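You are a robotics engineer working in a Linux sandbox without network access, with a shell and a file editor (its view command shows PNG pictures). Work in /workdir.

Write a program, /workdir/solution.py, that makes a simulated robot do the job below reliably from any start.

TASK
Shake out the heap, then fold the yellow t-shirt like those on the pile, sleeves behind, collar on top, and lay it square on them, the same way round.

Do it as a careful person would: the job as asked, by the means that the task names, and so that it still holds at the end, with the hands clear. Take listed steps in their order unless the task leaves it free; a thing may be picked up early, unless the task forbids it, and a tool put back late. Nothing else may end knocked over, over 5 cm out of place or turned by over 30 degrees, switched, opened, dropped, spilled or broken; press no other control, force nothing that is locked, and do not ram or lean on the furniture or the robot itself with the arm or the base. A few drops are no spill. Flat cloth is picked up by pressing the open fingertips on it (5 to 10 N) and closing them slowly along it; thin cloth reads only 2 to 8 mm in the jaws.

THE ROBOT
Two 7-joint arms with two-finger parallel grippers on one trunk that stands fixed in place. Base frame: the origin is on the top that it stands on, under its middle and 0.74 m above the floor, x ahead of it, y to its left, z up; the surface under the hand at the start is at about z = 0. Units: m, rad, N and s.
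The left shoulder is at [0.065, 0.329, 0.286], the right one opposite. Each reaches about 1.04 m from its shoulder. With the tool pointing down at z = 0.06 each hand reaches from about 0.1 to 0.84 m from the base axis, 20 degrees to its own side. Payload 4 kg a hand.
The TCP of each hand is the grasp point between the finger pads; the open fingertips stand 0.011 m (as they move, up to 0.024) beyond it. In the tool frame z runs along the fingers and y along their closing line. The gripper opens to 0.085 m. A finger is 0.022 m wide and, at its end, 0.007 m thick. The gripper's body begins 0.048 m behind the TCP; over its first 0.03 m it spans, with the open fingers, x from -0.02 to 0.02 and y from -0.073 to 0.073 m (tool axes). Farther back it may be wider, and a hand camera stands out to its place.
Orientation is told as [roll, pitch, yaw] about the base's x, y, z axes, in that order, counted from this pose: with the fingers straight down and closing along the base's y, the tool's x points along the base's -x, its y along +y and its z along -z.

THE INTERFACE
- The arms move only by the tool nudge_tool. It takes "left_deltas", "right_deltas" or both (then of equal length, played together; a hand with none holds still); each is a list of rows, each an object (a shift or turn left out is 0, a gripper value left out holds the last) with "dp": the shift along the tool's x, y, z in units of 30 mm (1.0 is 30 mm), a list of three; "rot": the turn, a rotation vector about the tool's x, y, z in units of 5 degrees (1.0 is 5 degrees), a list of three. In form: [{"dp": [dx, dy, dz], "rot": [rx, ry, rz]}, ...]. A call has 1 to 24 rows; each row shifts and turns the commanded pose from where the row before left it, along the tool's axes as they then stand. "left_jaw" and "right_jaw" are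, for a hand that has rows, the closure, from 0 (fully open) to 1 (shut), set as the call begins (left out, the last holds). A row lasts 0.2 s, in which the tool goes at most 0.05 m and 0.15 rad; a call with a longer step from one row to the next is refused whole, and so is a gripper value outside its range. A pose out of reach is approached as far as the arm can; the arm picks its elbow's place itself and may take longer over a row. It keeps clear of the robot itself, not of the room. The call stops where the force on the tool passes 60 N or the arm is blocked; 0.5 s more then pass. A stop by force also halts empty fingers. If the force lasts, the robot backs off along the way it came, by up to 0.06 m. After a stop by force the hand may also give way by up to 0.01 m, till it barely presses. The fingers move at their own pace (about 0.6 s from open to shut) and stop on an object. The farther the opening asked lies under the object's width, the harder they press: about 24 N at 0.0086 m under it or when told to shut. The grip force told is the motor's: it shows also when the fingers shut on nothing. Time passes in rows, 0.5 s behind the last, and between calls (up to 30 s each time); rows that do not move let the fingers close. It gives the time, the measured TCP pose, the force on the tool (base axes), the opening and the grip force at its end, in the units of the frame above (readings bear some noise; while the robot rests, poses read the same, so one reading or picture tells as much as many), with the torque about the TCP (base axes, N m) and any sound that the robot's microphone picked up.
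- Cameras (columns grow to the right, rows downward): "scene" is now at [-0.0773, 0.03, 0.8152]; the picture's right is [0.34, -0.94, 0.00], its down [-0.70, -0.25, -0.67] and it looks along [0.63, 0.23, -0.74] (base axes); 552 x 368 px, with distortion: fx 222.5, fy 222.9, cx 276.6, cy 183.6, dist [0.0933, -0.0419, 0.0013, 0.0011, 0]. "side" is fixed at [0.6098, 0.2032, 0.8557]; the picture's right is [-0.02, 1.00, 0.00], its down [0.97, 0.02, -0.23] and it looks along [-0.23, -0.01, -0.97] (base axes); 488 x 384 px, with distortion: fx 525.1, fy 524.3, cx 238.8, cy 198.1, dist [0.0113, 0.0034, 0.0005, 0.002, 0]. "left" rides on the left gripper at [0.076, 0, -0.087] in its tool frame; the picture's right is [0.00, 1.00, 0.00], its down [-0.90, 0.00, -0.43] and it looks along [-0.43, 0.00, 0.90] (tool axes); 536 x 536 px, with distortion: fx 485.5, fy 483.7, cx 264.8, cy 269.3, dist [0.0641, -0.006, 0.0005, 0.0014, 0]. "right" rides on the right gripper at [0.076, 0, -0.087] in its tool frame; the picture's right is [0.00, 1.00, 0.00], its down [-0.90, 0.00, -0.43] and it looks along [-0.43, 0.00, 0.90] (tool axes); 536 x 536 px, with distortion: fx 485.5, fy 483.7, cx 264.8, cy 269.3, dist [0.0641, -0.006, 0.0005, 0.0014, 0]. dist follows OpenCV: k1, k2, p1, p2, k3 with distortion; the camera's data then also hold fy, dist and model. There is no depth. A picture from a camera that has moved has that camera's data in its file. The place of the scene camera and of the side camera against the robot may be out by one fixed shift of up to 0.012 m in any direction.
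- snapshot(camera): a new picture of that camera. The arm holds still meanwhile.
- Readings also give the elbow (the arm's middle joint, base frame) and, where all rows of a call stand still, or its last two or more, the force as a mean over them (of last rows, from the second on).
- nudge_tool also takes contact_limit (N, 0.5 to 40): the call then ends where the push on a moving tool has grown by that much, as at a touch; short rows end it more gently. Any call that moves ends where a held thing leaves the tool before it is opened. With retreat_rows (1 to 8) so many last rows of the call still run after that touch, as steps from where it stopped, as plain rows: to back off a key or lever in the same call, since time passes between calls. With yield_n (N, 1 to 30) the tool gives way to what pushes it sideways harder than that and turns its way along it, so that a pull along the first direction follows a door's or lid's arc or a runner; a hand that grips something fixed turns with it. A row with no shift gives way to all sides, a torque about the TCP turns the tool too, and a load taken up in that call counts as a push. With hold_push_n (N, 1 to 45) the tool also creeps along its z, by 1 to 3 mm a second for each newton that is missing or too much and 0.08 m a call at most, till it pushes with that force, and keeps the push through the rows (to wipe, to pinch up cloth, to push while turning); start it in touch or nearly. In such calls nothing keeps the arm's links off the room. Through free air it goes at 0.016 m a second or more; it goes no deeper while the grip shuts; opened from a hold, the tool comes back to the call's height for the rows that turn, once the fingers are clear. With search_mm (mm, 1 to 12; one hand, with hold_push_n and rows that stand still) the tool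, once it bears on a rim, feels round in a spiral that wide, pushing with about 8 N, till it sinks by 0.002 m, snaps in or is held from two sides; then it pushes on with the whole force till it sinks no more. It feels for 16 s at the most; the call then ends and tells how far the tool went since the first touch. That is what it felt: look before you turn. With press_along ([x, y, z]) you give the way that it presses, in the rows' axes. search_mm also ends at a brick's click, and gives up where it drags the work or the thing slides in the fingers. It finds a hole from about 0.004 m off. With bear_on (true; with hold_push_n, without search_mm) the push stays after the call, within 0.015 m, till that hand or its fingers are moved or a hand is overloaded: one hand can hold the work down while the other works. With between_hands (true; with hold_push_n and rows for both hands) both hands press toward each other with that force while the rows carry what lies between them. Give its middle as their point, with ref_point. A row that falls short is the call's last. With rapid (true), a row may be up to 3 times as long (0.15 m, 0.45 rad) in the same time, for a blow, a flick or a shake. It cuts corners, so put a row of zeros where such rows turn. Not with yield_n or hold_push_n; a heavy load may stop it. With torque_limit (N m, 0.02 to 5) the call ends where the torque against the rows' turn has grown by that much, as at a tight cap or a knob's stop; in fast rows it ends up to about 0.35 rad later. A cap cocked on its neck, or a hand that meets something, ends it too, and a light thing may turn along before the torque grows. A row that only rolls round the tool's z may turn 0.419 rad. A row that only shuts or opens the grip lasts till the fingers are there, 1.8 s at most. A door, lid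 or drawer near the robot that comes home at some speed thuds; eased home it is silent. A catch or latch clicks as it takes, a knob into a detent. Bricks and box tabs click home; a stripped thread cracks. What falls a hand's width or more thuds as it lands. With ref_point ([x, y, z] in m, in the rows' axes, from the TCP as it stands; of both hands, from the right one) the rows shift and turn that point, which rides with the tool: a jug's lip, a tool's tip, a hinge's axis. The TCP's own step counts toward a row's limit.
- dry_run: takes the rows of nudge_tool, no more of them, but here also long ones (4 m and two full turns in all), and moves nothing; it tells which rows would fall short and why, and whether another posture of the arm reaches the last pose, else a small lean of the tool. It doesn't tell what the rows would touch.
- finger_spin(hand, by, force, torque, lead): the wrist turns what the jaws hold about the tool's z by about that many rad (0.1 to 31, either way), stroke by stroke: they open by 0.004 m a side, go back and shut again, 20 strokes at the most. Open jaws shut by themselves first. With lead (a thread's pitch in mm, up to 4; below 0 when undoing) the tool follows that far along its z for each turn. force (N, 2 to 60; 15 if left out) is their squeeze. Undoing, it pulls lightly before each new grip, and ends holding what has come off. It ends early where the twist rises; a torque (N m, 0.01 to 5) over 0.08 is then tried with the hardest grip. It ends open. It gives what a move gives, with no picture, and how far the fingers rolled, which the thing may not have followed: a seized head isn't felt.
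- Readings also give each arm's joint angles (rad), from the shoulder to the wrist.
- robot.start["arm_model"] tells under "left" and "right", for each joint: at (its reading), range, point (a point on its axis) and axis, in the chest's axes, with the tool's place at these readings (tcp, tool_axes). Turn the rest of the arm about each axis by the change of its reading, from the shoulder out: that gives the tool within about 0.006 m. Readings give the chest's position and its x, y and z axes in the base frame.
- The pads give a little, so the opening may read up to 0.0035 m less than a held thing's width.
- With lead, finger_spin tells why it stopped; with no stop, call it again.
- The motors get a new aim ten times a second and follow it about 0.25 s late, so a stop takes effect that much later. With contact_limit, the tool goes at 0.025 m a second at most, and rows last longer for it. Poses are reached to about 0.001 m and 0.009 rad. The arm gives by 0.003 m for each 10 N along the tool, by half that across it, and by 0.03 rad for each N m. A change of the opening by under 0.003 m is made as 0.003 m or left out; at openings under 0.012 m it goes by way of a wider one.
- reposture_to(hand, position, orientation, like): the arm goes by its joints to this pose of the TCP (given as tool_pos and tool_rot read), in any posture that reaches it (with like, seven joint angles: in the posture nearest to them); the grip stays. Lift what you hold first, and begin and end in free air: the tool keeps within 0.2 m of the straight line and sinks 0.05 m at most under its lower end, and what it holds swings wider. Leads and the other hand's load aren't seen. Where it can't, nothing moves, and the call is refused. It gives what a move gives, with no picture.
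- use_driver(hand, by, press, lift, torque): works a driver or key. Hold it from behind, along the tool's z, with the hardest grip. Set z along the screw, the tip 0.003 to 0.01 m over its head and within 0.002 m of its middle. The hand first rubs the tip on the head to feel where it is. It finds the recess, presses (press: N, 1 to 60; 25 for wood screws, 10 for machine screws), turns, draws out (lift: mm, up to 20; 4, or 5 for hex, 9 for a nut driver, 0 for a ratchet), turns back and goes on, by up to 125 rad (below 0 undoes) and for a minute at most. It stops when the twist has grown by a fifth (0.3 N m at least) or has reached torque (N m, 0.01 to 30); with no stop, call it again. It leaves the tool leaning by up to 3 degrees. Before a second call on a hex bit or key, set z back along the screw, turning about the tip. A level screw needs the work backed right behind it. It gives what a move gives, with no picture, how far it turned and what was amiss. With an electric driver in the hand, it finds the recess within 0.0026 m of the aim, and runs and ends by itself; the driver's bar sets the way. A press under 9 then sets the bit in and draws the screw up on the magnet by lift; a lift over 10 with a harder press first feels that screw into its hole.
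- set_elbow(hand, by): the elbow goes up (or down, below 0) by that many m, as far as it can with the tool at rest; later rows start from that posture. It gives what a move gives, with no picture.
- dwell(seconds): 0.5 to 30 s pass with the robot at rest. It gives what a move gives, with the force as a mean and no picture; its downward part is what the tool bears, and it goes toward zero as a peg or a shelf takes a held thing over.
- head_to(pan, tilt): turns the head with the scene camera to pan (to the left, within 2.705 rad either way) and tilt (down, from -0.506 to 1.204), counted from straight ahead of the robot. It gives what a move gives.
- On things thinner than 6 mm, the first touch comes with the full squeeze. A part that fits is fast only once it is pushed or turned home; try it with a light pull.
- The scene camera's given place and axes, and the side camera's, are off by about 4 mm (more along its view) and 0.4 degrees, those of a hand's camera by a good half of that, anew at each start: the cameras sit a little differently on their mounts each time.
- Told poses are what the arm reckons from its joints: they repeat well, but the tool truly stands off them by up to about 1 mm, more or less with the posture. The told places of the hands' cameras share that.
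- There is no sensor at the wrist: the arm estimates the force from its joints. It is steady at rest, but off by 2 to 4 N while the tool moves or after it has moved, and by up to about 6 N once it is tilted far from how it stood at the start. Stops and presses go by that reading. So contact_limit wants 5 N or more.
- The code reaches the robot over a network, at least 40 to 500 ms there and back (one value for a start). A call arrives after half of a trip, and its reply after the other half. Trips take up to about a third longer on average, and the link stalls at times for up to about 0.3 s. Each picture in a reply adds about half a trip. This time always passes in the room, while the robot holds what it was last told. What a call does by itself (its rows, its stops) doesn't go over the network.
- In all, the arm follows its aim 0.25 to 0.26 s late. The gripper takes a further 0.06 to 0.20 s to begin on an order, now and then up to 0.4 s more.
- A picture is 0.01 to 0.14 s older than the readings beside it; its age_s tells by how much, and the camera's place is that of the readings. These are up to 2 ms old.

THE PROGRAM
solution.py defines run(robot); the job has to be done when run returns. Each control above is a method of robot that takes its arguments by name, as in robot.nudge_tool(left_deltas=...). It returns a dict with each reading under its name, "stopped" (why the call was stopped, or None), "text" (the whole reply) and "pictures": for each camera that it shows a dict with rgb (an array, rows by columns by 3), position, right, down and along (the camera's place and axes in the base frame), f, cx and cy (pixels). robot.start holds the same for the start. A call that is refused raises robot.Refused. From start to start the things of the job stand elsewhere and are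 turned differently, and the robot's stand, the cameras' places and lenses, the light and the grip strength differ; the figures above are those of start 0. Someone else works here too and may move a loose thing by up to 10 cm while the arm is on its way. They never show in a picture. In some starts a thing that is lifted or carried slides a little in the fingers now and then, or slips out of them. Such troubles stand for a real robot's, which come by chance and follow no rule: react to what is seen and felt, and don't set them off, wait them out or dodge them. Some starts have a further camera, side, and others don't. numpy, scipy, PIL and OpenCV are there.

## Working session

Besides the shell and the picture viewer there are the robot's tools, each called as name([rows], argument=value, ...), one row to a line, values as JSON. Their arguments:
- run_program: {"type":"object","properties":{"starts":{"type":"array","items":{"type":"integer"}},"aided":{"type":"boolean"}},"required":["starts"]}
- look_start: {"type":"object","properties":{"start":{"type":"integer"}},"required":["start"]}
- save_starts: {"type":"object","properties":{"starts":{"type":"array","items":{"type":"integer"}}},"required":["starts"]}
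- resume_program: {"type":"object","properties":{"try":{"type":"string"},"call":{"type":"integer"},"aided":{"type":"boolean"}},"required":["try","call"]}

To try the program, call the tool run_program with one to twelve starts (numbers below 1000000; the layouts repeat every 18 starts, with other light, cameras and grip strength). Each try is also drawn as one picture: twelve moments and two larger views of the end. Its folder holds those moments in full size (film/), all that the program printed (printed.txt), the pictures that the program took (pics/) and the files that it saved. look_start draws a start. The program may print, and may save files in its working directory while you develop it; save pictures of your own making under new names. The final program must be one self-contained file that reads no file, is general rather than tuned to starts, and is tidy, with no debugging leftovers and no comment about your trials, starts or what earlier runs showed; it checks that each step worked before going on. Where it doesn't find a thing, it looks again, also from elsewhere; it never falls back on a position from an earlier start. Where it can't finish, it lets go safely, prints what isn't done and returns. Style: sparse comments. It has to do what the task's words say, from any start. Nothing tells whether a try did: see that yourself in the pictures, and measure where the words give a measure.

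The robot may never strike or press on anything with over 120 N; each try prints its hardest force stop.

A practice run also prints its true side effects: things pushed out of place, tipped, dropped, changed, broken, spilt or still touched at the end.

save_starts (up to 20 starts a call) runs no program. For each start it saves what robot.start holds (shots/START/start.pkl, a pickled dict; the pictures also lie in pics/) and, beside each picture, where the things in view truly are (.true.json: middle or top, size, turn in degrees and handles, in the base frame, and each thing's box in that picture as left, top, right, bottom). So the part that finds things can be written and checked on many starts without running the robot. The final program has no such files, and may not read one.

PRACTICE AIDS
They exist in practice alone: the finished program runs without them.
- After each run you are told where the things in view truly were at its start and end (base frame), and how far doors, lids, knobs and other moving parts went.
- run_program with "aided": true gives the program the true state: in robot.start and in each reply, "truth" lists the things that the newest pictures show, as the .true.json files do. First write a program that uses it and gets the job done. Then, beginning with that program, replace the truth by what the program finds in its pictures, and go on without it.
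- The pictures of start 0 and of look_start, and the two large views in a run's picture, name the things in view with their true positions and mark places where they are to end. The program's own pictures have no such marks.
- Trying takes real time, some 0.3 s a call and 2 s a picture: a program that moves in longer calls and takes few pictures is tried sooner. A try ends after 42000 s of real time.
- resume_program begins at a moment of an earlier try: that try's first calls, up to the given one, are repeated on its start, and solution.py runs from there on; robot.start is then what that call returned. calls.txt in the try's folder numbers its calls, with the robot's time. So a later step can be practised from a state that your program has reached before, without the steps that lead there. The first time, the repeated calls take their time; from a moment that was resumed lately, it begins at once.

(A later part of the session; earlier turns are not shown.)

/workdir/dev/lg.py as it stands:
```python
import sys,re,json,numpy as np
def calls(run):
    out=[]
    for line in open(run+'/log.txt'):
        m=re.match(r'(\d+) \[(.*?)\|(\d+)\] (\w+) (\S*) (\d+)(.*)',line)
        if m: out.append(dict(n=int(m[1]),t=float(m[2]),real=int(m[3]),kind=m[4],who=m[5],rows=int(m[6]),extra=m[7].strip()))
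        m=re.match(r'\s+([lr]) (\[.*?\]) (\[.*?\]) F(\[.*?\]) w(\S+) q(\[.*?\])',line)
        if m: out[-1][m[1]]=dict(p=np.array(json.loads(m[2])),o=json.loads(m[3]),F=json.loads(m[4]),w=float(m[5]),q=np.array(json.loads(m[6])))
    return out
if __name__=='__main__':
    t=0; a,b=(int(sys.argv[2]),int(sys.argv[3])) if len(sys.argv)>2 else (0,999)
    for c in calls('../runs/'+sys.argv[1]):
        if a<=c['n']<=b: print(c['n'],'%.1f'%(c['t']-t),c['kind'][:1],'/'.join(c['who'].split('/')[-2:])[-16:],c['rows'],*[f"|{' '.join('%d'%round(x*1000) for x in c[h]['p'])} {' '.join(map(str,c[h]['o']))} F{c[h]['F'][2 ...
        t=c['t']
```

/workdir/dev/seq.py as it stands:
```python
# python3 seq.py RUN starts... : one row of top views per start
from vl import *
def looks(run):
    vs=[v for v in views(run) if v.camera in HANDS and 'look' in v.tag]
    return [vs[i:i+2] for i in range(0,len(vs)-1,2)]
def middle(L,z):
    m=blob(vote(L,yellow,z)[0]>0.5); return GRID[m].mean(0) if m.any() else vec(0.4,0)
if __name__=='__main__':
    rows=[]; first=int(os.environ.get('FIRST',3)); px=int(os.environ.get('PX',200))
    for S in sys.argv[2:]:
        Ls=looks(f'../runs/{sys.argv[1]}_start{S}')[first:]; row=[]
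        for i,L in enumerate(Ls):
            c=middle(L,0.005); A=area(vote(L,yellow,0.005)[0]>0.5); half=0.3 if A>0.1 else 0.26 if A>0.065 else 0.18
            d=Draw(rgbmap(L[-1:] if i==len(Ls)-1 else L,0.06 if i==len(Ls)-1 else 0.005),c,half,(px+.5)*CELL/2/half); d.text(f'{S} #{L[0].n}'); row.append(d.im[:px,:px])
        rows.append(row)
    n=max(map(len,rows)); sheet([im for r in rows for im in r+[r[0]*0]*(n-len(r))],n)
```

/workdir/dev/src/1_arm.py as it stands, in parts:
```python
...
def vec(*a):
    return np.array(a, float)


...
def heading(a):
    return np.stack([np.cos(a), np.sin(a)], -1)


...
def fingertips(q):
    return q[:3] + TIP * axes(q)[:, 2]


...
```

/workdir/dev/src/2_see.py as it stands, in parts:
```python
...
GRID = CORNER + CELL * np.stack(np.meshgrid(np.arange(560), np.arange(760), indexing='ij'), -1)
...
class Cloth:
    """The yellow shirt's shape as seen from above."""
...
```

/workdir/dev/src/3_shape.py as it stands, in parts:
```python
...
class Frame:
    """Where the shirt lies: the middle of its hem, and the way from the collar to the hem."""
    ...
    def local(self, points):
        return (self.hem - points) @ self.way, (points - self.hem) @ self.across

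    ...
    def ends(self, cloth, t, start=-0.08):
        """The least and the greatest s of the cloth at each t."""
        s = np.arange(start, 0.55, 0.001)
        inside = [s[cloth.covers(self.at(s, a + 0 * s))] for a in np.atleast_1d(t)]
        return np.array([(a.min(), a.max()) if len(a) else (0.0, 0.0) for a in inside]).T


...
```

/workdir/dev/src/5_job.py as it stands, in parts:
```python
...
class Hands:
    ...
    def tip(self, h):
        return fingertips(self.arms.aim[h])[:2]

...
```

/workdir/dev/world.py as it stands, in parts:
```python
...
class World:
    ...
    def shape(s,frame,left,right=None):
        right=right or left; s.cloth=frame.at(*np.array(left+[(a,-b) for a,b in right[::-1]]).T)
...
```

```bash
cd /workdir/dev; cat > fl.py <<'E'
# along the pile: where the tips let go and where the ends came to lie (mm from the pile's middle, collar positive)
from seq import *
from lg import calls
for R in sys.argv[1:]:
  for run in sorted(glob.glob(f'../runs/{R}_start*')):
    log=open(run+'/log.txt').read(); m=re.search(r'# packet \[(.*?)\] (\S+) size.*beyond \[',log)
    if not m: continue
    head=log[:m.start()]; P=re.findall(r'# pile \[(.*?)\] (\S+)',head)[-1]; K=re.findall(r'# packet \[(.*?)\] (\S+) size (\S+)',head)[-1]
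    F=lambda P:Frame(vec(*map(float,P[0].split())),-heading(math.radians(float(P[1])))); pf,kf=F(P),F(K); N=len(re.findall(r'^\d+ ',head,re.M))
    C=[c for c in calls(run) if c['n']<=N]; tip=lambda c:np.array([fingertips(np.r_[c[h]['p'],np.radians(c[h]['o'])])[:2] for h in 'lr'])
    a=[c for c in C if 'carry_packet' in c['who'] and c['who'].endswith('pinch')][-1]; b=[c for c in C if c['who'].endswith('lay_packet') and c['kind']=='nudge'][-1]
    Ls=looks(run); every=np.ones(GRID.shape[:2],bool); A=Cloth([L for L in Ls if L[0].n<a['n'] and 'see_packet' in L[0].tag][-1],every,0.015); B=Cloth([L for L in Ls if L[0].n<=N][-1],every,0.07)
    t=vec(-.07,0,.07); lo,hi=kf.ends(A,t,-0.2); l2,h2=pf.ends(B,t,-0.2); s0=kf.local(tip(a))[0]; s1=pf.local(tip(b))[0]; r=lambda x:str((np.array(x)*1e3).round().astype(int))
    print(run[-3:],'table: tip-fold',r(s0-lo[::2]),'end-tip',r(hi[::2]-s0),'| pile: tip',r(s1),'tip-fold',r(s1-l2[::2]),'end-tip',r(h2[::2]-s1),'fold',r(l2),'end',r(h2))
E
python3 fl.py 014 015
```

```text
306 table: tip-fold [153 161] end-tip [44 52] | pile: tip [60 61] tip-fold [166 170] end-tip [36 39] fold [-106 -110 -109] end [ 96  99 100]
307 table: tip-fold [152 137] end-tip [53 66] | pile: tip [47 45] tip-fold [155 138] end-tip [50 22] fold [-108 -108  -93] end [97 89 67]
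308 table: tip-fold [158 160] end-tip [46 51] | pile: tip [65 64] tip-fold [168 174] end-tip [35 34] fold [-103 -112 -110] end [100  88  98]
309 table: tip-fold [160 155] end-tip [35 47] | pile: tip [65 65] tip-fold [156 152] end-tip [33 39] fold [-91 -77 -87] end [ 98 100 104]
310 table: tip-fold [151 149] end-tip [54 61] | pile: tip [55 56] tip-fold [160 152] end-tip [46 51] fold [-105 -100  -96] end [101 104 107]
312 table: tip-fold [150 147] end-tip [61 63] | pile: tip [50 51] tip-fold [162 154] end-tip [44 51] fold [-112 -109 -103] end [ 94 102 102]
313 table: tip-fold [146 145] end-tip [66 67] | pile: tip [47 45] tip-fold [152 154] end-tip [58 50] fold [-105 -109 -109] end [105  96  95]
314 table: tip-fold [148 133] end-tip [52 72] | pile: tip [42 41] tip-fold [157 138] end-tip [44 34] fold [-115 -106  -97] end [86 72 75]
315 table: tip-fold [154 151] end-tip [50 58] | pile: tip [58 55] tip-fold [162 160] end-tip [40 48] fold [-104 -105 -105] end [ 98 105 103]
320 table: tip-fold [158 158] end-tip [51 70] | pile: tip [56 56] tip-fold [170 132] end-tip [27 45] fold [-114  -90  -76] end [ 83  87 101]
322 table: tip-fold [153 153] end-tip [39 45] | pile: tip [59 57] tip-fold [163 158] end-tip [43 41] fold [-104 -103 -101] end [102 100  98]
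323 table: tip-fold [151 155] end-tip [47 61] | pile: tip [56 59] tip-fold [158 170] end-tip [45 36] fold [-102 -105 -111] end [101 101  95]
327 table: tip-fold [152 150] end-tip [48 46] | pile: tip [58 55] tip-fold [158 157] end-tip [43 52] fold [-100 -101 -102] end [101  98 107]
328 table: tip-fold [148 153] end-tip [48 54] | pile: tip [59 59] tip-fold [156 151] end-tip [41 38] fold [ -97 -108  -92] end [100  95  97]
330 table: tip-fold [155 155] end-tip [42 48] | pile: tip [64 61] tip-fold [156 160] end-tip [38 44] fold [-92 -97 -99] end [102  96 105]
332 table: tip-fold [143 140] end-tip [60 68] | pile: tip [50 49] tip-fold [154 153] end-tip [49 57] fold [-104 -106 -104] end [ 99  94 106]
335 table: tip-fold [157 153] end-tip [39 47] | pile: tip [62 60] tip-fold [147 143] end-tip [44 54] fold [-85 -83 -83] end [106 107 114]
336 table: tip-fold [152 152] end-tip [53 59] | pile: tip [58 59] tip-fold [157 160] end-tip [48 45] fold [ -99  -96 -101] end [106 105 104]
337 table: tip-fold [149 158] end-tip [44 46] | pile: tip [60 60] tip-fold [158 173] end-tip [48 37] fold [ -98 -106 -113] end [108  99  97]
338 table: tip-fold [150 155] end-tip [57 41] | pile: tip [60 60] tip-fold [155 164] end-tip [49 41] fold [ -95 -105 -104] end [109 107 101]
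339 table: tip-fold [152 158] end-tip [38 44] | pile: tip [63 61] tip-fold [158 170] end-tip [36 40] fold [ -95  -93 -109] end [ 99 101 101]
```

```bash
cd /workdir/dev; wc -l src/*.py; cat src/1_arm.py src/2_see.py
```

```text
  394 src/1_arm.py
  222 src/2_see.py
  136 src/3_shape.py
  107 src/4_plan.py
  472 src/5_job.py
   18 src/6_run.py
   37 src/8_log.py
 1386 total
"""Shake out the yellow t-shirt, fold it, and lay it on the pile.

The heap is lifted by two far corners and laid out, lifted again by its hem and laid flat on its
front. Both sides are folded in, the collar end is folded over, and the packet is carried to the pile.
"""
import contextlib
import math

import cv2
import numpy as np
from scipy.ndimage import map_coordinates
from scipy.optimize import least_squares
from scipy.spatial.transform import Rotation

HANDS = ('left', 'right')
SIDE = {'left': 1.0, 'right': -1.0}
SHOULDER = {h: np.array([0.06, 0.33 * SIDE[h], 0.286]) for h in HANDS}
UPPER, FORE, HAND = 0.421, 0.314, 0.309
TIP = 0.0237                      # TCP to fingertips at small openings
FULL = 0.085
CAMERA = np.array([0.076, 0.0, -0.087])
DOWN = np.diag([-1.0, 1.0, -1.0])
UP = np.array([0.0, 0.0, 1.0])
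norm = np.linalg.norm


class Trouble(Exception):
    """A step went wrong in a way that a fresh look may mend."""


class Missed(Trouble):
    """The cloth lies much as it did, and the step can be tried again."""


class Slipped(Trouble):
    """A hand has lost the cloth."""


class OutOfReach(Trouble):
    """An arm can't get to its pose by this way."""


def vec(*a):
    return np.array(a, float)


def unit(v):
    return v / np.maximum(norm(v, axis=-1, keepdims=True), 1e-9)


def heading(a):
    return np.stack([np.cos(a), np.sin(a)], -1)


def bearing(v):
    return np.arctan2(v[..., 1], v[..., 0])


def perp(v):
    return np.stack([-v[..., 1], v[..., 0]], -1)


def wrap(a):
    return (a + math.pi) % (2 * math.pi) - math.pi


def swing(old, new):
    """The turn between two lines from the right hand to the left that doesn't cross the arms."""
    return wrap(bearing(new) - math.pi / 2) - wrap(bearing(old) - math.pi / 2)


def over(v):
    return np.maximum(v, 0)


# A pose is [x, y, z, yaw, lean x, lean y]; the lean is the way the fingers point, in rad off the vertical.

def tilt(lean):
    v = np.stack([lean[..., 1], -lean[..., 0], 0 * lean[..., 0]], -1)
    return Rotation.from_rotvec(v.reshape(-1, 3)).as_matrix().reshape(v.shape + (3,))


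def axes(q):
    c, s = np.cos(q[..., 3]), np.sin(q[..., 3])
    o = 0 * c
    return tilt(q[..., 4:]) @ np.stack([-c, -s, o, -s, c, o, o, o, o - 1], -1).reshape(c.shape + (3, 3))


def to_pose(h, p, R, roll=0.0):
    """The pose at p with axes R whose yaw puts the last joint nearest to roll."""
    lean = unit(R[..., :2, 2]) * np.arccos(np.clip(-R[..., 2:, 2], -1, 1))
    yaw = bearing(-(np.swapaxes(tilt(lean), -1, -2) @ R)[..., 0])
    q = np.concatenate([p, yaw[..., None], lean], -1)
    q[..., 3] += 2 * math.pi * SIDE[h] * np.round((roll_joint(h, q) - roll) / (2 * math.pi))
    return q


def shifted(q, dz=0.0, dxy=(0.0, 0.0)):
    return q + vec(dxy[0], dxy[1], dz, 0, 0, 0)


def fingertips(q):
    return q[:3] + TIP * axes(q)[:, 2]


def azimuth(h, q):
    d = q[..., :2] - HAND * np.sin(q[..., 4:]) - SHOULDER[h][:2]
    return np.arctan2(d[..., 1], np.maximum(d[..., 0], 0.02))


def roll_joint(h, q):
    return math.pi - SIDE[h] * (q[..., 3] - azimuth(h, q))


def posture(h, q, R):
    """Elbow, wrist, shoulder-to-wrist distance and wrist bend, with the elbow up."""
    wrist = q[..., :3] - HAND * R[..., 2]
    span = norm(wrist - SHOULDER[h], axis=-1, keepdims=True)
    e = (wrist - SHOULDER[h]) / span
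    c = np.minimum(span, UPPER + FORE - 1e-3)
    a = np.clip((UPPER ** 2 - FORE ** 2 + c * c) / (2 * c), -UPPER, UPPER)
    elbow = SHOULDER[h] + a * e + np.sqrt(UPPER ** 2 - a * a) * unit(UP - e * e[..., 2:])
    return elbow, wrist, span[..., 0], np.arccos(np.clip((unit(wrist - elbow) * R[..., 2]).sum(-1), -1, 1))


HAND_BALLS = np.array([[0, 0, 0, .022], [0, .035, -.05, .03], [0, -.035, -.05, .03], [.072, .03, -.105, .028],
                       [.072, -.03, -.105, .028], [0, 0, -.1, .048], [0, 0, -.16, .048], [0, 0, -.23, .05]])
RADII = np.r_[HAND_BALLS[:, 3], np.full(7, 0.055)]
POSTS = np.array([[0, 0, .04], [0, 0, .12], [-.01, 0, .2], [-.04, 0, .3], [-.06, 0, .45], [-.08, 0, .6], [-.06, 0, .78]]
                 + [[.06, y, z] for y in (-.33, .33) for z in (.04, .12, .2, .286)])


def balls(h, q, R=None):
    R = axes(q) if R is None else R
    elbow, wrist, _, _ = posture(h, q, R)
    links = [wrist + (elbow - wrist) * t for t in (0, .25, .5, .75, 1)]
    links += [elbow + (SHOULDER[h] - elbow) * t for t in (.25, .5)]
    return np.concatenate([q[..., None, :3] + HAND_BALLS[:, :3] @ np.swapaxes(R, -1, -2), np.stack(links, -2)], -2)


def gaps(a, b):
    """Distances between two sets of points, along their last two axes."""
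    square = (a * a).sum(-1)[..., :, None] + (b * b).sum(-1)[..., None, :] - 2 * a @ np.swapaxes(b, -1, -2)
    return np.sqrt(over(square))


def clearance(left, right):
    return (gaps(balls('left', left), balls('right', right)) - RADII[:, None] - RADII).min((-1, -2))


def roll_cost(roll):
    return (over(np.abs(roll) - 2.65) / 0.25) ** 2


def strain(h, q):
    """Zero for an easy pose; it grows near the arm's limits, an upright upper arm and the robot's posts."""
    R = axes(q)
    elbow, wrist, span, bend = posture(h, q, R)
    radius = norm(wrist[..., :2] - SHOULDER[h][:2], axis=-1)
    ahead = ((elbow - SHOULDER[h])[..., :2] * unit((wrist - SHOULDER[h])[..., :2])).sum(-1)
    room = (gaps(balls(h, q, R), POSTS) - RADII[:, None] - 0.05).min((-1, -2))
    return ((over(span - 0.70) / 0.02) ** 2 + (over(0.26 - span) / 0.01) ** 2 + (over(bend - 1.65) / 0.2) ** 2
            + roll_cost(roll_joint(h, q)) + (over(0.04 - room) / 0.015) ** 2
            + (over(0.24 - radius) / 0.12) ** 2 + (over(0.08 - ahead) / 0.12) ** 2)


def poses_at(point, yaws, leans, gap=0.0):
    """Poses with the fingertips over the point and their lowest corner at its height."""
    q = np.zeros((len(leans), 6))
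    q[:, :3], q[:, 3], q[:, 4:] = point, yaws, leans
    R = axes(q)
    q[:, :3] -= TIP * R[:, :, 2]
    q[:, 2] += 0.011 * np.abs(R[:, 2, 0]) + (gap / 2 + 0.007) * np.abs(R[:, 2, 1])
    return q


LEANS = np.array([(a, b) for a in np.arange(-8, 9) * 0.12 for b in np.arange(-8, 9) * 0.12 if a * a + b * b < 1])


def carry_options(h, point, yaw, lean=(0.0, 0.0), before=None):
    q = poses_at(point, yaw, LEANS + lean)
    cost = strain(h, q) + 3 * (LEANS ** 2).sum(1) + 20 * over(norm(q[:, 4:], axis=1) - (1.2 if point[2] > 0.12 else 0.9))
    if before is not None:
        cost += ((q[:, 4:] - before[4:]) ** 2).sum(1)
    return q, cost


def slide(yaw, inward, gap):
    """How far a hand slides inward before it shuts, so that its inner finger doesn't drag the shirt outward."""
    closing = perp(heading(yaw))
    share = (closing * inward).sum(-1, keepdims=True)
    return closing * share * np.abs(share) * gap / 2


def lean_cost(lean):
    return 5 * lean ** 2 + 20 * lean ** 4


def pinch_guess(h, points, inward):
    """A quick guess at the cost of many pinches, from the sideways lean that the arm's reach asks for."""
    lean = np.arange(-6, 7) * 0.1
    wrists = points[:, None] + (HAND + TIP) * np.sin(lean)[:, None] * perp(inward)[:, None]
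    span = norm(wrists - SHOULDER[h][:2], axis=-1)
    cost = lean_cost(lean) + (over(span - 0.72) / 0.035) ** 2 + (over(0.25 - span) / 0.02) ** 2
    return cost.min(1) + (over(0.17 - points[:, 0]) / 0.05) ** 2


def pinch_options(h, xy, inward, slack, later=(), scoop=0.0, gap=0.0, centred=False):
    """Pinches that close on xy along the inward way, give or take slack, with the outer finger a little lower.

    later lists the places that the hand will go to, each with the turn it will have made by then.
    If centred, a turned or leaning hand is shifted so that its fingers' lowest corners straddle the way.
    """
    base = bearing(inward) - math.pi / 2
    base += round((SIDE[h] * math.pi - base) / math.pi) * math.pi
    half, off, lean, dip = [a.ravel() for a in np.meshgrid([-1, 0, 1], np.linspace(-slack, slack, 7), np.arange(-7, 8) * 0.09,
                                                           np.unique([scoop, scoop / 2]))]
    yaws = base + half * math.pi + off
    leans = lean[:, None] * heading(yaws) + dip[:, None] * heading(bearing(inward) + off)
    q = poses_at(vec(*xy, 0), yaws, leans, gap)
    q[:, :2] -= slide(yaws, inward, gap)
    if centred:
        q[:, :2] += np.outer(gap / 2 * np.sin(off), perp(inward)) + 0.008 * np.tanh(lean / 0.25)[:, None] * heading(yaws)
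    roll = roll_joint(h, q)
    cost = strain(h, q) + lean_cost(lean) + 2 * off ** 2 + 8 * (scoop - dip) + 0.01 * roll ** 2
    rolls = [roll_joint(h, q * vec(0, 0, 0, 1, 0, 0) + vec(*place, 0, turn, 0, 0)) for place, turn in later]
    return q, cost + over(roll_cost(np.array([roll + 2 * SIDE[h] * off, *rolls])).max(0) - roll_cost(roll))


def look_options(h, target, height, aside):
    """Poses whose camera looks down at the target, preferably from the hand's own side."""
    dx, dy, rise, turn = [a.ravel() for a in np.meshgrid(np.arange(-5, 4) * 0.07, np.arange(-7, 8) * 0.05,
                                                         [0.0, -0.08], [-0.6, 0.0, 0.6])]
    offset = np.stack([dx, dy, height + rise], 1)
    along = -unit(offset)
    outward = np.c_[heading(bearing(target - SHOULDER[h][:2]) + turn), 0 * turn]
    upward = unit(outward - (outward * along).sum(1, keepdims=True) * along)
    x, z = unit(0.903 * upward - 0.43 * along), unit(0.903 * along + 0.43 * upward)
    R = np.stack([x, np.cross(z, x), z], -1)
    q = to_pose(h, vec(*target, 0) + offset - R @ CAMERA, R)
    return q, strain(h, q) + 20 * (dx ** 2 + (dy - aside * SIDE[h]) ** 2) - 8 * rise + 0.3 * turn ** 2


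def choose(options, room=0.03, keep=40, lift=0.0, before=None):
    """The cheapest pose of each hand, and the cost; the arms keep clear there, when lifted and on the way from before."""
    def passed(h, q):
        return [q] + ([shifted(q, lift)] if lift else []) + ([(q + before[h]) / 2] if before else [])

    order = {h: np.argsort(cost)[:keep] for h, (_, cost) in options.items()}
    best = {h: options[h][0][order[h][0]] for h in options}
    if len(options) < 2 or clearance(*(np.array(passed(h, best[h])) for h in HANDS)).min() > room:
        return best, sum(cost.min() for _, cost in options.values())
    (ql, cl), (qr, cr) = [(options[h][0][order[h]], options[h][1][order[h]]) for h in HANDS]
    apart = np.inf
    for left, right in zip(passed('left', ql), passed('right', qr)):
        a, b = balls('left', left), balls('right', right)
        between = gaps(a.reshape(-1, 3), b.reshape(-1, 3)).reshape(len(a), -1, len(b), len(RADII))
        apart = np.minimum(apart, (between - RADII[:, None, None] - RADII).min((1, 3)))
    total = cl[:, None] + cr + (over(room - apart) / 0.012) ** 2
    i, j = np.unravel_index(total.argmin(), total.shape)
    if apart[i, j] < room / 2 and keep < 160:
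        return choose(options, room, 160, lift, before)
    return {'left': ql[i], 'right': qr[j]}, total[i, j]


def parked(h):
    return vec(0.38, 0.5 * SIDE[h], 0.3, SIDE[h] * (math.pi + 0.4), 0, 0)


def or_parked(options):
    return {h: options.get(h, (parked(h)[None], np.zeros(1))) for h in HANDS}


class Arms:
    """Both arms, moved through lists of stages; a stage maps each moving hand to a pose."""

    def __init__(self, robot):
        self.robot, self.last, self.aim = robot, {}, {}
        self.settle(robot.start)

    def pose(self, h):
        R = Rotation.from_euler('xyz', self.last[h + '_tool_rot']).as_matrix() @ DOWN
        return to_pose(h, vec(*self.last[h + '_tool_pos']), R, self.last[h + '_joint angles'][6])

    def settle(self, readings):
        """Takes the aims afresh from readings made at rest."""
        self.last = {**self.last, **readings}
        self.aim = {h: self.pose(h) for h in HANDS}

    def opening(self, h):
        return self.last[h + '_grip_width']

    def rows(self, stages, step, turn):
        now, rows = {h: self.aim[h] for h in stages[0]}, []
        for stage, size in zip(stages, np.broadcast_to(step, len(stages))):
            change = {h: stage[h] - now[h] for h in now}
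            n = max(1, *(math.ceil(max(norm(d[:3]) / size, norm(d[3:]) / turn) - 1e-6) for d in change.values()))
            rows += [{h: now[h] + change[h] * (i + 1) / n for h in now} for i in range(n)]
            now = stage
        return rows

    def call(self, rows, jaws=None, **options):
        """One nudge; tells whether it ran to its end."""
        for h in rows[0]:
            q = np.array([self.aim[h]] + [row[h] for row in rows])
            R = axes(q)
            back = np.swapaxes(R[:-1], 1, 2)
            shifts = (back @ np.diff(q[:, :3], axis=0)[..., None])[..., 0] / 0.03
            turns = Rotation.from_matrix(back @ R[1:]).as_rotvec() / math.radians(5)
            options[h + '_deltas'] = [{'dp': s.tolist(), 'rot': t.tolist()} for s, t in zip(shifts, turns)]
            if jaws and h in jaws:
                options[h + '_jaw'] = 1 - jaws[h] / FULL
        self.last = self.robot.nudge_tool(**options)
        whole = not self.last['stopped'] and 'out of reach' not in self.last['text']
        for h in rows[0]:
            self.aim[h] = rows[-1][h].copy() if whole else self.pose(h)
            if whole and 'hold_push_n' in options:
                self.aim[h][:3] = self.pose(h)[:3] + 0.0003 * options['hold_push_n'] * axes(self.aim[h])[:, 2]
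        return whole

    def move(self, stages, step=0.045, jaws=None, rapid=False, holding=False):
        """Plays the stages, passing by rows that are out of reach."""
        turn, options = (0.35, {'rapid': True}) if rapid else (0.135, {})
        rows, misses = self.rows(stages, step, turn), 0
        while rows:
            part = rows[:math.ceil(len(rows) / math.ceil(len(rows) / 24))]
            if self.call(part, jaws, **options):
                rows = rows[len(part):]
                continue
            stopped = self.last['stopped'] or ''
            if stopped and 'left the tool' not in stopped:
                raise Trouble(stopped)
            if stopped and holding:
                raise Slipped('the shirt slipped out of a hand')
            misses += 1
            at = int(np.argmin([sum(norm((row[h] - self.aim[h]) * vec(1, 1, 1, .2, .2, .2)) for h in row) for row in part]))
            rest = rows[at + misses:]
            if not rest and max(norm(rows[-1][h][:3] - self.aim[h][:3]) for h in rows[-1]) < 0.015:
                return
            if misses > 4:
                raise OutOfReach('a pose is out of reach')
            rest = rest or rows[-1:]
            rows = self.rows(rest[:1], max(np.atleast_1d(step)), turn) + rest[1:]

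    def travel(self, goal, jaws=None):
        """Takes the empty hands to the goal by a way on which the arms keep clear of each other."""
        now, goal = dict(self.aim), {**self.aim, **goal}
        high = {h: shifted(now[h], over(min(goal[h][2], 0.3) - now[h][2])) for h in HANDS}
        above = {h: shifted(goal[h], over(min(now[h][2], 0.3) - goal[h][2])) for h in HANDS}
        ways = [[goal], [high, above, goal]]
        for a, b in (HANDS, HANDS[::-1]):
            ways += [[{a: goal[a], b: now[b]}, goal], [{a: now[a], b: parked(b)}, {a: goal[a], b: parked(b)}, goal]]
        ways.append([{h: parked(h) for h in HANDS}, goal])
        least = min(0.04, clearance(now['left'], now['right']), clearance(goal['left'], goal['right']))

        def cost(way):
            rows = self.rows(way, 0.03, 0.15)
            q = {h: np.array([row[h] for row in rows]) for h in HANDS}
            tight = over(least - 0.003 - clearance(q['left'], q['right']).min())
            return len(rows) * 0.02 + (tight / 0.005) ** 2 + sum(strain(h, q[h]).max() for h in HANDS)

        try:
            self.move(min(ways, key=cost), 0.09, jaws, rapid=True)
        except OutOfReach:
            for h in HANDS:
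                self.reposture(h, parked(h))
            self.move([goal], 0.09, jaws, rapid=True)

    def reposture(self, h, q):
        """Goes to the pose by the joints, in the plain elbow-up posture that the reach model assumes."""
        R = axes(q)
        elbow, wrist, _, bend = posture(h, q, R)
        upper = unit(elbow - SHOULDER[h])
        like = [-SIDE[h] * azimuth(h, q), math.acos(upper[2]), 0, math.acos(upper @ unit(wrist - elbow)), 0, bend, roll_joint(h, q)]
        try:
            self.last = self.robot.reposture_to(hand=h, position=q[:3].tolist(), like=[float(a) for a in like],
                                                orientation=Rotation.from_matrix(R @ DOWN).as_euler('xyz').tolist())
        except self.robot.Refused:
            return
        self.aim[h] = self.pose(h)

    def wound_up(self, limit):
        return [h for h in HANDS if abs(self.last[h + '_joint angles'][2]) > limit]

    def unwind(self, limit):
        for h in self.wound_up(limit):
            self.reposture(h, self.aim[h])

    def raise_elbows(self):
        """Lifts an elbow that has swung in toward the other arm or the trunk."""
        for h in HANDS:
            elbow, wrist, _, _ = posture(h, self.aim[h], axes(self.aim[h]))
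            if SIDE[h] * (elbow - self.last[h + '_elbow'])[:2] @ perp(unit((wrist - SHOULDER[h])[:2])) > 0.045:
                self.last = self.robot.set_elbow(hand=h, by=0.3)


# Pictures are resampled onto a level plane, as maps whose rows run along x and whose columns run along y.

CELL = 0.002
CORNER = vec(-0.1, -0.7)
GRID = CORNER + CELL * np.stack(np.meshgrid(np.arange(560), np.arange(760), indexing='ij'), -1)


def project(picture, points):
    d = points - np.asarray(picture['position'])
    depth = d @ np.asarray(picture['along'])
    x, y = (d @ np.asarray(picture[k]) / np.maximum(depth, 1e-3) for k in ('right', 'down'))
    k1, k2, p1, p2, k3 = picture.get('dist', [0] * 5)
    r2 = np.minimum(x * x + y * y, 3.0)
    scale = 1 + r2 * (k1 + r2 * (k2 + r2 * k3))
    u = picture['f'] * (x * scale + 2 * p1 * x * y + p2 * (r2 + 2 * x * x)) + picture['cx']
    v = picture.get('fy', picture['f']) * (y * scale + p1 * (r2 + 2 * y * y) + 2 * p2 * x * y) + picture['cy']
    return np.where((r2 < 2.6)[..., None], np.stack([u, v], -1), -100.0), depth


def disc(radius):
    n = 2 * int(round(radius / CELL)) + 1
    return cv2.getStructuringElement(cv2.MORPH_ELLIPSE, (n, n))


def grown(mask, radius):
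    return cv2.distanceTransform((~mask).astype(np.uint8), cv2.DIST_L2, 5) * CELL <= radius


def opened(mask, radius):
    return cv2.morphologyEx(mask.astype(np.uint8), cv2.MORPH_OPEN, disc(radius)) > 0


def closed(mask, radius):
    return cv2.morphologyEx(mask.astype(np.uint8), cv2.MORPH_CLOSE, disc(radius)) > 0


def blob(mask):
    """The largest patch of the mask, with its holes filled."""
    contours, _ = cv2.findContours(mask.astype(np.uint8), cv2.RETR_EXTERNAL, cv2.CHAIN_APPROX_NONE)
    out = np.zeros(mask.shape, np.uint8)
    if contours:
        cv2.drawContours(out, [max(contours, key=cv2.contourArea)], 0, 1, -1)
    return out > 0


def outline(mask):
    contours, _ = cv2.findContours(mask.astype(np.uint8), cv2.RETR_EXTERNAL, cv2.CHAIN_APPROX_NONE)
    return CORNER + CELL * max(contours, key=cv2.contourArea)[:, 0, ::-1]


def polygon(points):
    out = np.zeros(GRID.shape[:2], np.uint8)
    cv2.fillPoly(out, [np.int32(np.round((points - CORNER) / CELL))[:, ::-1].copy()], 1)
    return out > 0


def hull(mask):
    return polygon(cv2.convexHull(outline(mask).astype(np.float32))[:, 0])


def sample(chart, points):
    i, j = np.moveaxis(np.int32(np.round((points - CORNER) / CELL)), -1, 0)
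    return chart[np.clip(i, 0, chart.shape[0] - 1), np.clip(j, 0, chart.shape[1] - 1)]


def area(mask):
    return mask.sum() * CELL ** 2


class View:
    """One picture, without the parts that the robot hides."""

    def __init__(self, camera, picture, readings):
        self.camera, self.picture, self.maps = camera, picture, {}
        rows, columns = picture['rgb'].shape[:2]
        self.clear = np.zeros((rows, columns), np.uint8)
        self.clear[2:-2, 2:-2] = 1
        if camera in HANDS:
            v, u = np.mgrid[:rows, :columns]
            between = 0.32 if readings.get(camera + '_grip_width', FULL) > 0.08 else -1
            self.clear[(v - picture['cy'] > 0.12 * picture['f']) & (np.abs(u - picture['cx']) > between * picture['f'])] = 0
        for h in HANDS:
            tcp, elbow = vec(*readings[h + '_tool_pos']), vec(*readings[h + '_elbow'])
            R = Rotation.from_euler('xyz', readings[h + '_tool_rot']).as_matrix() @ DOWN
            wrist = tcp - HAND * R[:, 2]
            parts = [(SHOULDER[h] * vec(1, 1, 0), SHOULDER[h], 0.06), (SHOULDER[h], elbow, 0.07), (elbow, wrist, 0.06)]
            if h != camera:
                parts += [(wrist, tcp, 0.075), (tcp + R @ CAMERA, tcp + R @ CAMERA - 0.04 * R[:, 2], 0.06)]
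            for a, b, radius in parts:
                for pixel, depth in zip(*project(picture, np.linspace(a, b, 16))):
                    if depth > 0.1 and pixel[0] != -100:
                        cv2.circle(self.clear, tuple(int(c) for c in pixel), int(picture['f'] * radius / depth), 0, -1)

    def on(self, z):
        """Hue, saturation and value on the plane at height z, and where they are seen."""
        if z not in self.maps:
            pixels = project(self.picture, np.dstack([GRID, np.full(GRID.shape[:2], z)]))[0].astype(np.float32)
            rgb = cv2.GaussianBlur(np.ascontiguousarray(self.picture['rgb']), (0, 0), 0.7)
            rgb = cv2.remap(rgb, pixels, None, cv2.INTER_LINEAR).astype(np.float32) / 255
            seen = cv2.remap(self.clear, pixels, None, cv2.INTER_NEAREST) > 0
            self.maps = {z: (*cv2.split(cv2.cvtColor(rgb, cv2.COLOR_RGB2HSV)), seen)}
        return self.maps[z]


def green(hue, sat, val):
    return (hue > 72) & (hue < 178) & (sat > 0.06) & (val > 0.08)


def blue(hue, sat, val):
    return (hue > 190) & (hue < 232) & (sat > 0.25) & (val > 0.1)


def red(hue, sat, val):
    return ((hue < 17) | (hue > 345)) & (sat > 0.5) & (val > 0.35)


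def yellow(hue, sat, val):
    """Cloth is told from wood and floor by comparison with the picture's strongest yellow."""
    sure = (hue > 34) & (hue < 60) & (sat > 0.56) & (val > 0.3)
    usual, full = (np.median(hue[sure]), np.percentile(sat[sure], 65)) if sure.sum() > 500 else (45, 0.78)
    return (hue > usual - 12) & (hue < usual + 16) & (sat > 0.76 * full) & (val > 0.1)


def vote(views, colour, z):
    """The share of the views that see the colour at each place, and where any sees; hand cameras come first."""
    count, total = np.zeros((2,) + GRID.shape[:2], np.float32)
    for view in views:
        *hsv, seen = view.on(z)
        weight = seen * (1.0 if view.camera in HANDS else 0.01)
        count += weight * colour(*hsv)
        total += weight
    return count / np.maximum(total, 1e-6), total > 0


def find_table(views):
    """Where the table's top is."""
    bare = opened(vote(views, green, 0.0)[0] > 0.4, 0.008)
    if area(bare) < 0.1:
        raise Trouble('the table is not in sight')
    return hull(closed(bare, 0.02))


class Cloth:
    """The yellow shirt's shape as seen from above."""

    def __init__(self, views, within, z=0.003):
        share, seen = vote(views, yellow, z)
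        mask = opened(cv2.GaussianBlur(share * within, (0, 0), 1.0) > 0.55, 0.002)
        if area(blob(mask)) < 0.012:
            raise Trouble('the yellow t-shirt is not in sight')
        motif = opened(vote(views, red, z)[0] > 0.4, 0.004) & hull(blob(mask))
        self.mask = blob(closed(mask | grown(motif, 0.008), 0.004) if motif.any() else mask)
        self.area = area(self.mask)
        self.motif = area(motif & self.mask)
        self.outline = outline(self.mask)
        self.middle = GRID[self.mask].mean(0)
        self.whole = area(grown(self.mask, 0.006) & ~seen) < 0.0004

    def covers(self, points):
        return sample(self.mask, points)

    def edge(self, start, way, length):
        """The last point of the cloth on a ray, or None."""
        points = start + np.arange(0, length, 0.001)[:, None] * way
        inside = np.flatnonzero(self.covers(points))
        return points[inside[-1]] if len(inside) else None

    def tip(self, near, way, radius):
        """The point of the outline about a place that lies farthest along a way."""
        points = self.outline[norm(self.outline - near, axis=1) < radius]
        return points[np.argmax(points @ way)] if len(points) else near


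def box(points, way):
    """Middle, length along the way and width of the points' bounding box."""
    along, across = points @ way, points @ perp(way)
    middle = (along.max() + along.min()) / 2 * way + (across.max() + across.min()) / 2 * perp(way)
    return middle, np.ptp(along), np.ptp(across)


def long_axis(points):
    angles = np.arange(0, math.pi, 0.005)
    a, b = np.ptp(points @ heading(angles).T, axis=0), np.ptp(points @ perp(heading(angles)).T, axis=0)
    return heading(angles[np.argmin(np.where(a >= b, a * b, np.inf))])


class Pile:
    """The top shirt of the pile: its height, middle, size and the way that its collar points."""

    def __init__(self, views, top=None):
        if top is None:
            heights = np.arange(0.02, 0.091, 0.01)
            blur = [self.blur(views, z) for z in heights]
            i = int(np.clip(np.argmin(blur), 1, len(heights) - 2))
            bend = blur[i - 1] + blur[i + 1] - 2 * blur[i]
            top = heights[i] + 0.005 * np.clip((blur[i - 1] - blur[i + 1]) / max(bend, 1e-9), -1, 1) + 0.008
        self.top = top
        self.mask = blob(opened(vote(views, blue, top - 0.008)[0] > 0.4, 0.004))
        if not 0.02 < area(self.mask) < 0.08:
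            raise Trouble('the pile is not in sight')
        points = outline(self.mask)
        way = long_axis(points)
        self.middle, self.length, self.width = box(points, way)
        ends = [self.notch(points, way * s) for s in (1, -1)]
        self.way = way if ends[0] > ends[1] else -way

    @staticmethod
    def blur(views, z):
        share = vote(views, blue, z)[0]
        return area((share > 0.2) & (share < 0.8) & grown(blob(share > 0.8), 0.03))

    def notch(self, points, way):
        """How far an end falls short of a straight edge; a collar has a dip and sloping shoulders."""
        along, across = (points - self.middle) @ way, (points - self.middle) @ perp(way)
        end = (along > 0.25 * self.length) & (np.abs(across) < 0.4 * self.width)
        return self.length / 2 - along[end].mean()

    def corners(self, margin):
        a, b = self.way * (self.length / 2 + margin), perp(self.way) * (self.width / 2 + margin)
        return self.middle + np.array([a + b, a - b, -a - b, -a + b])
```

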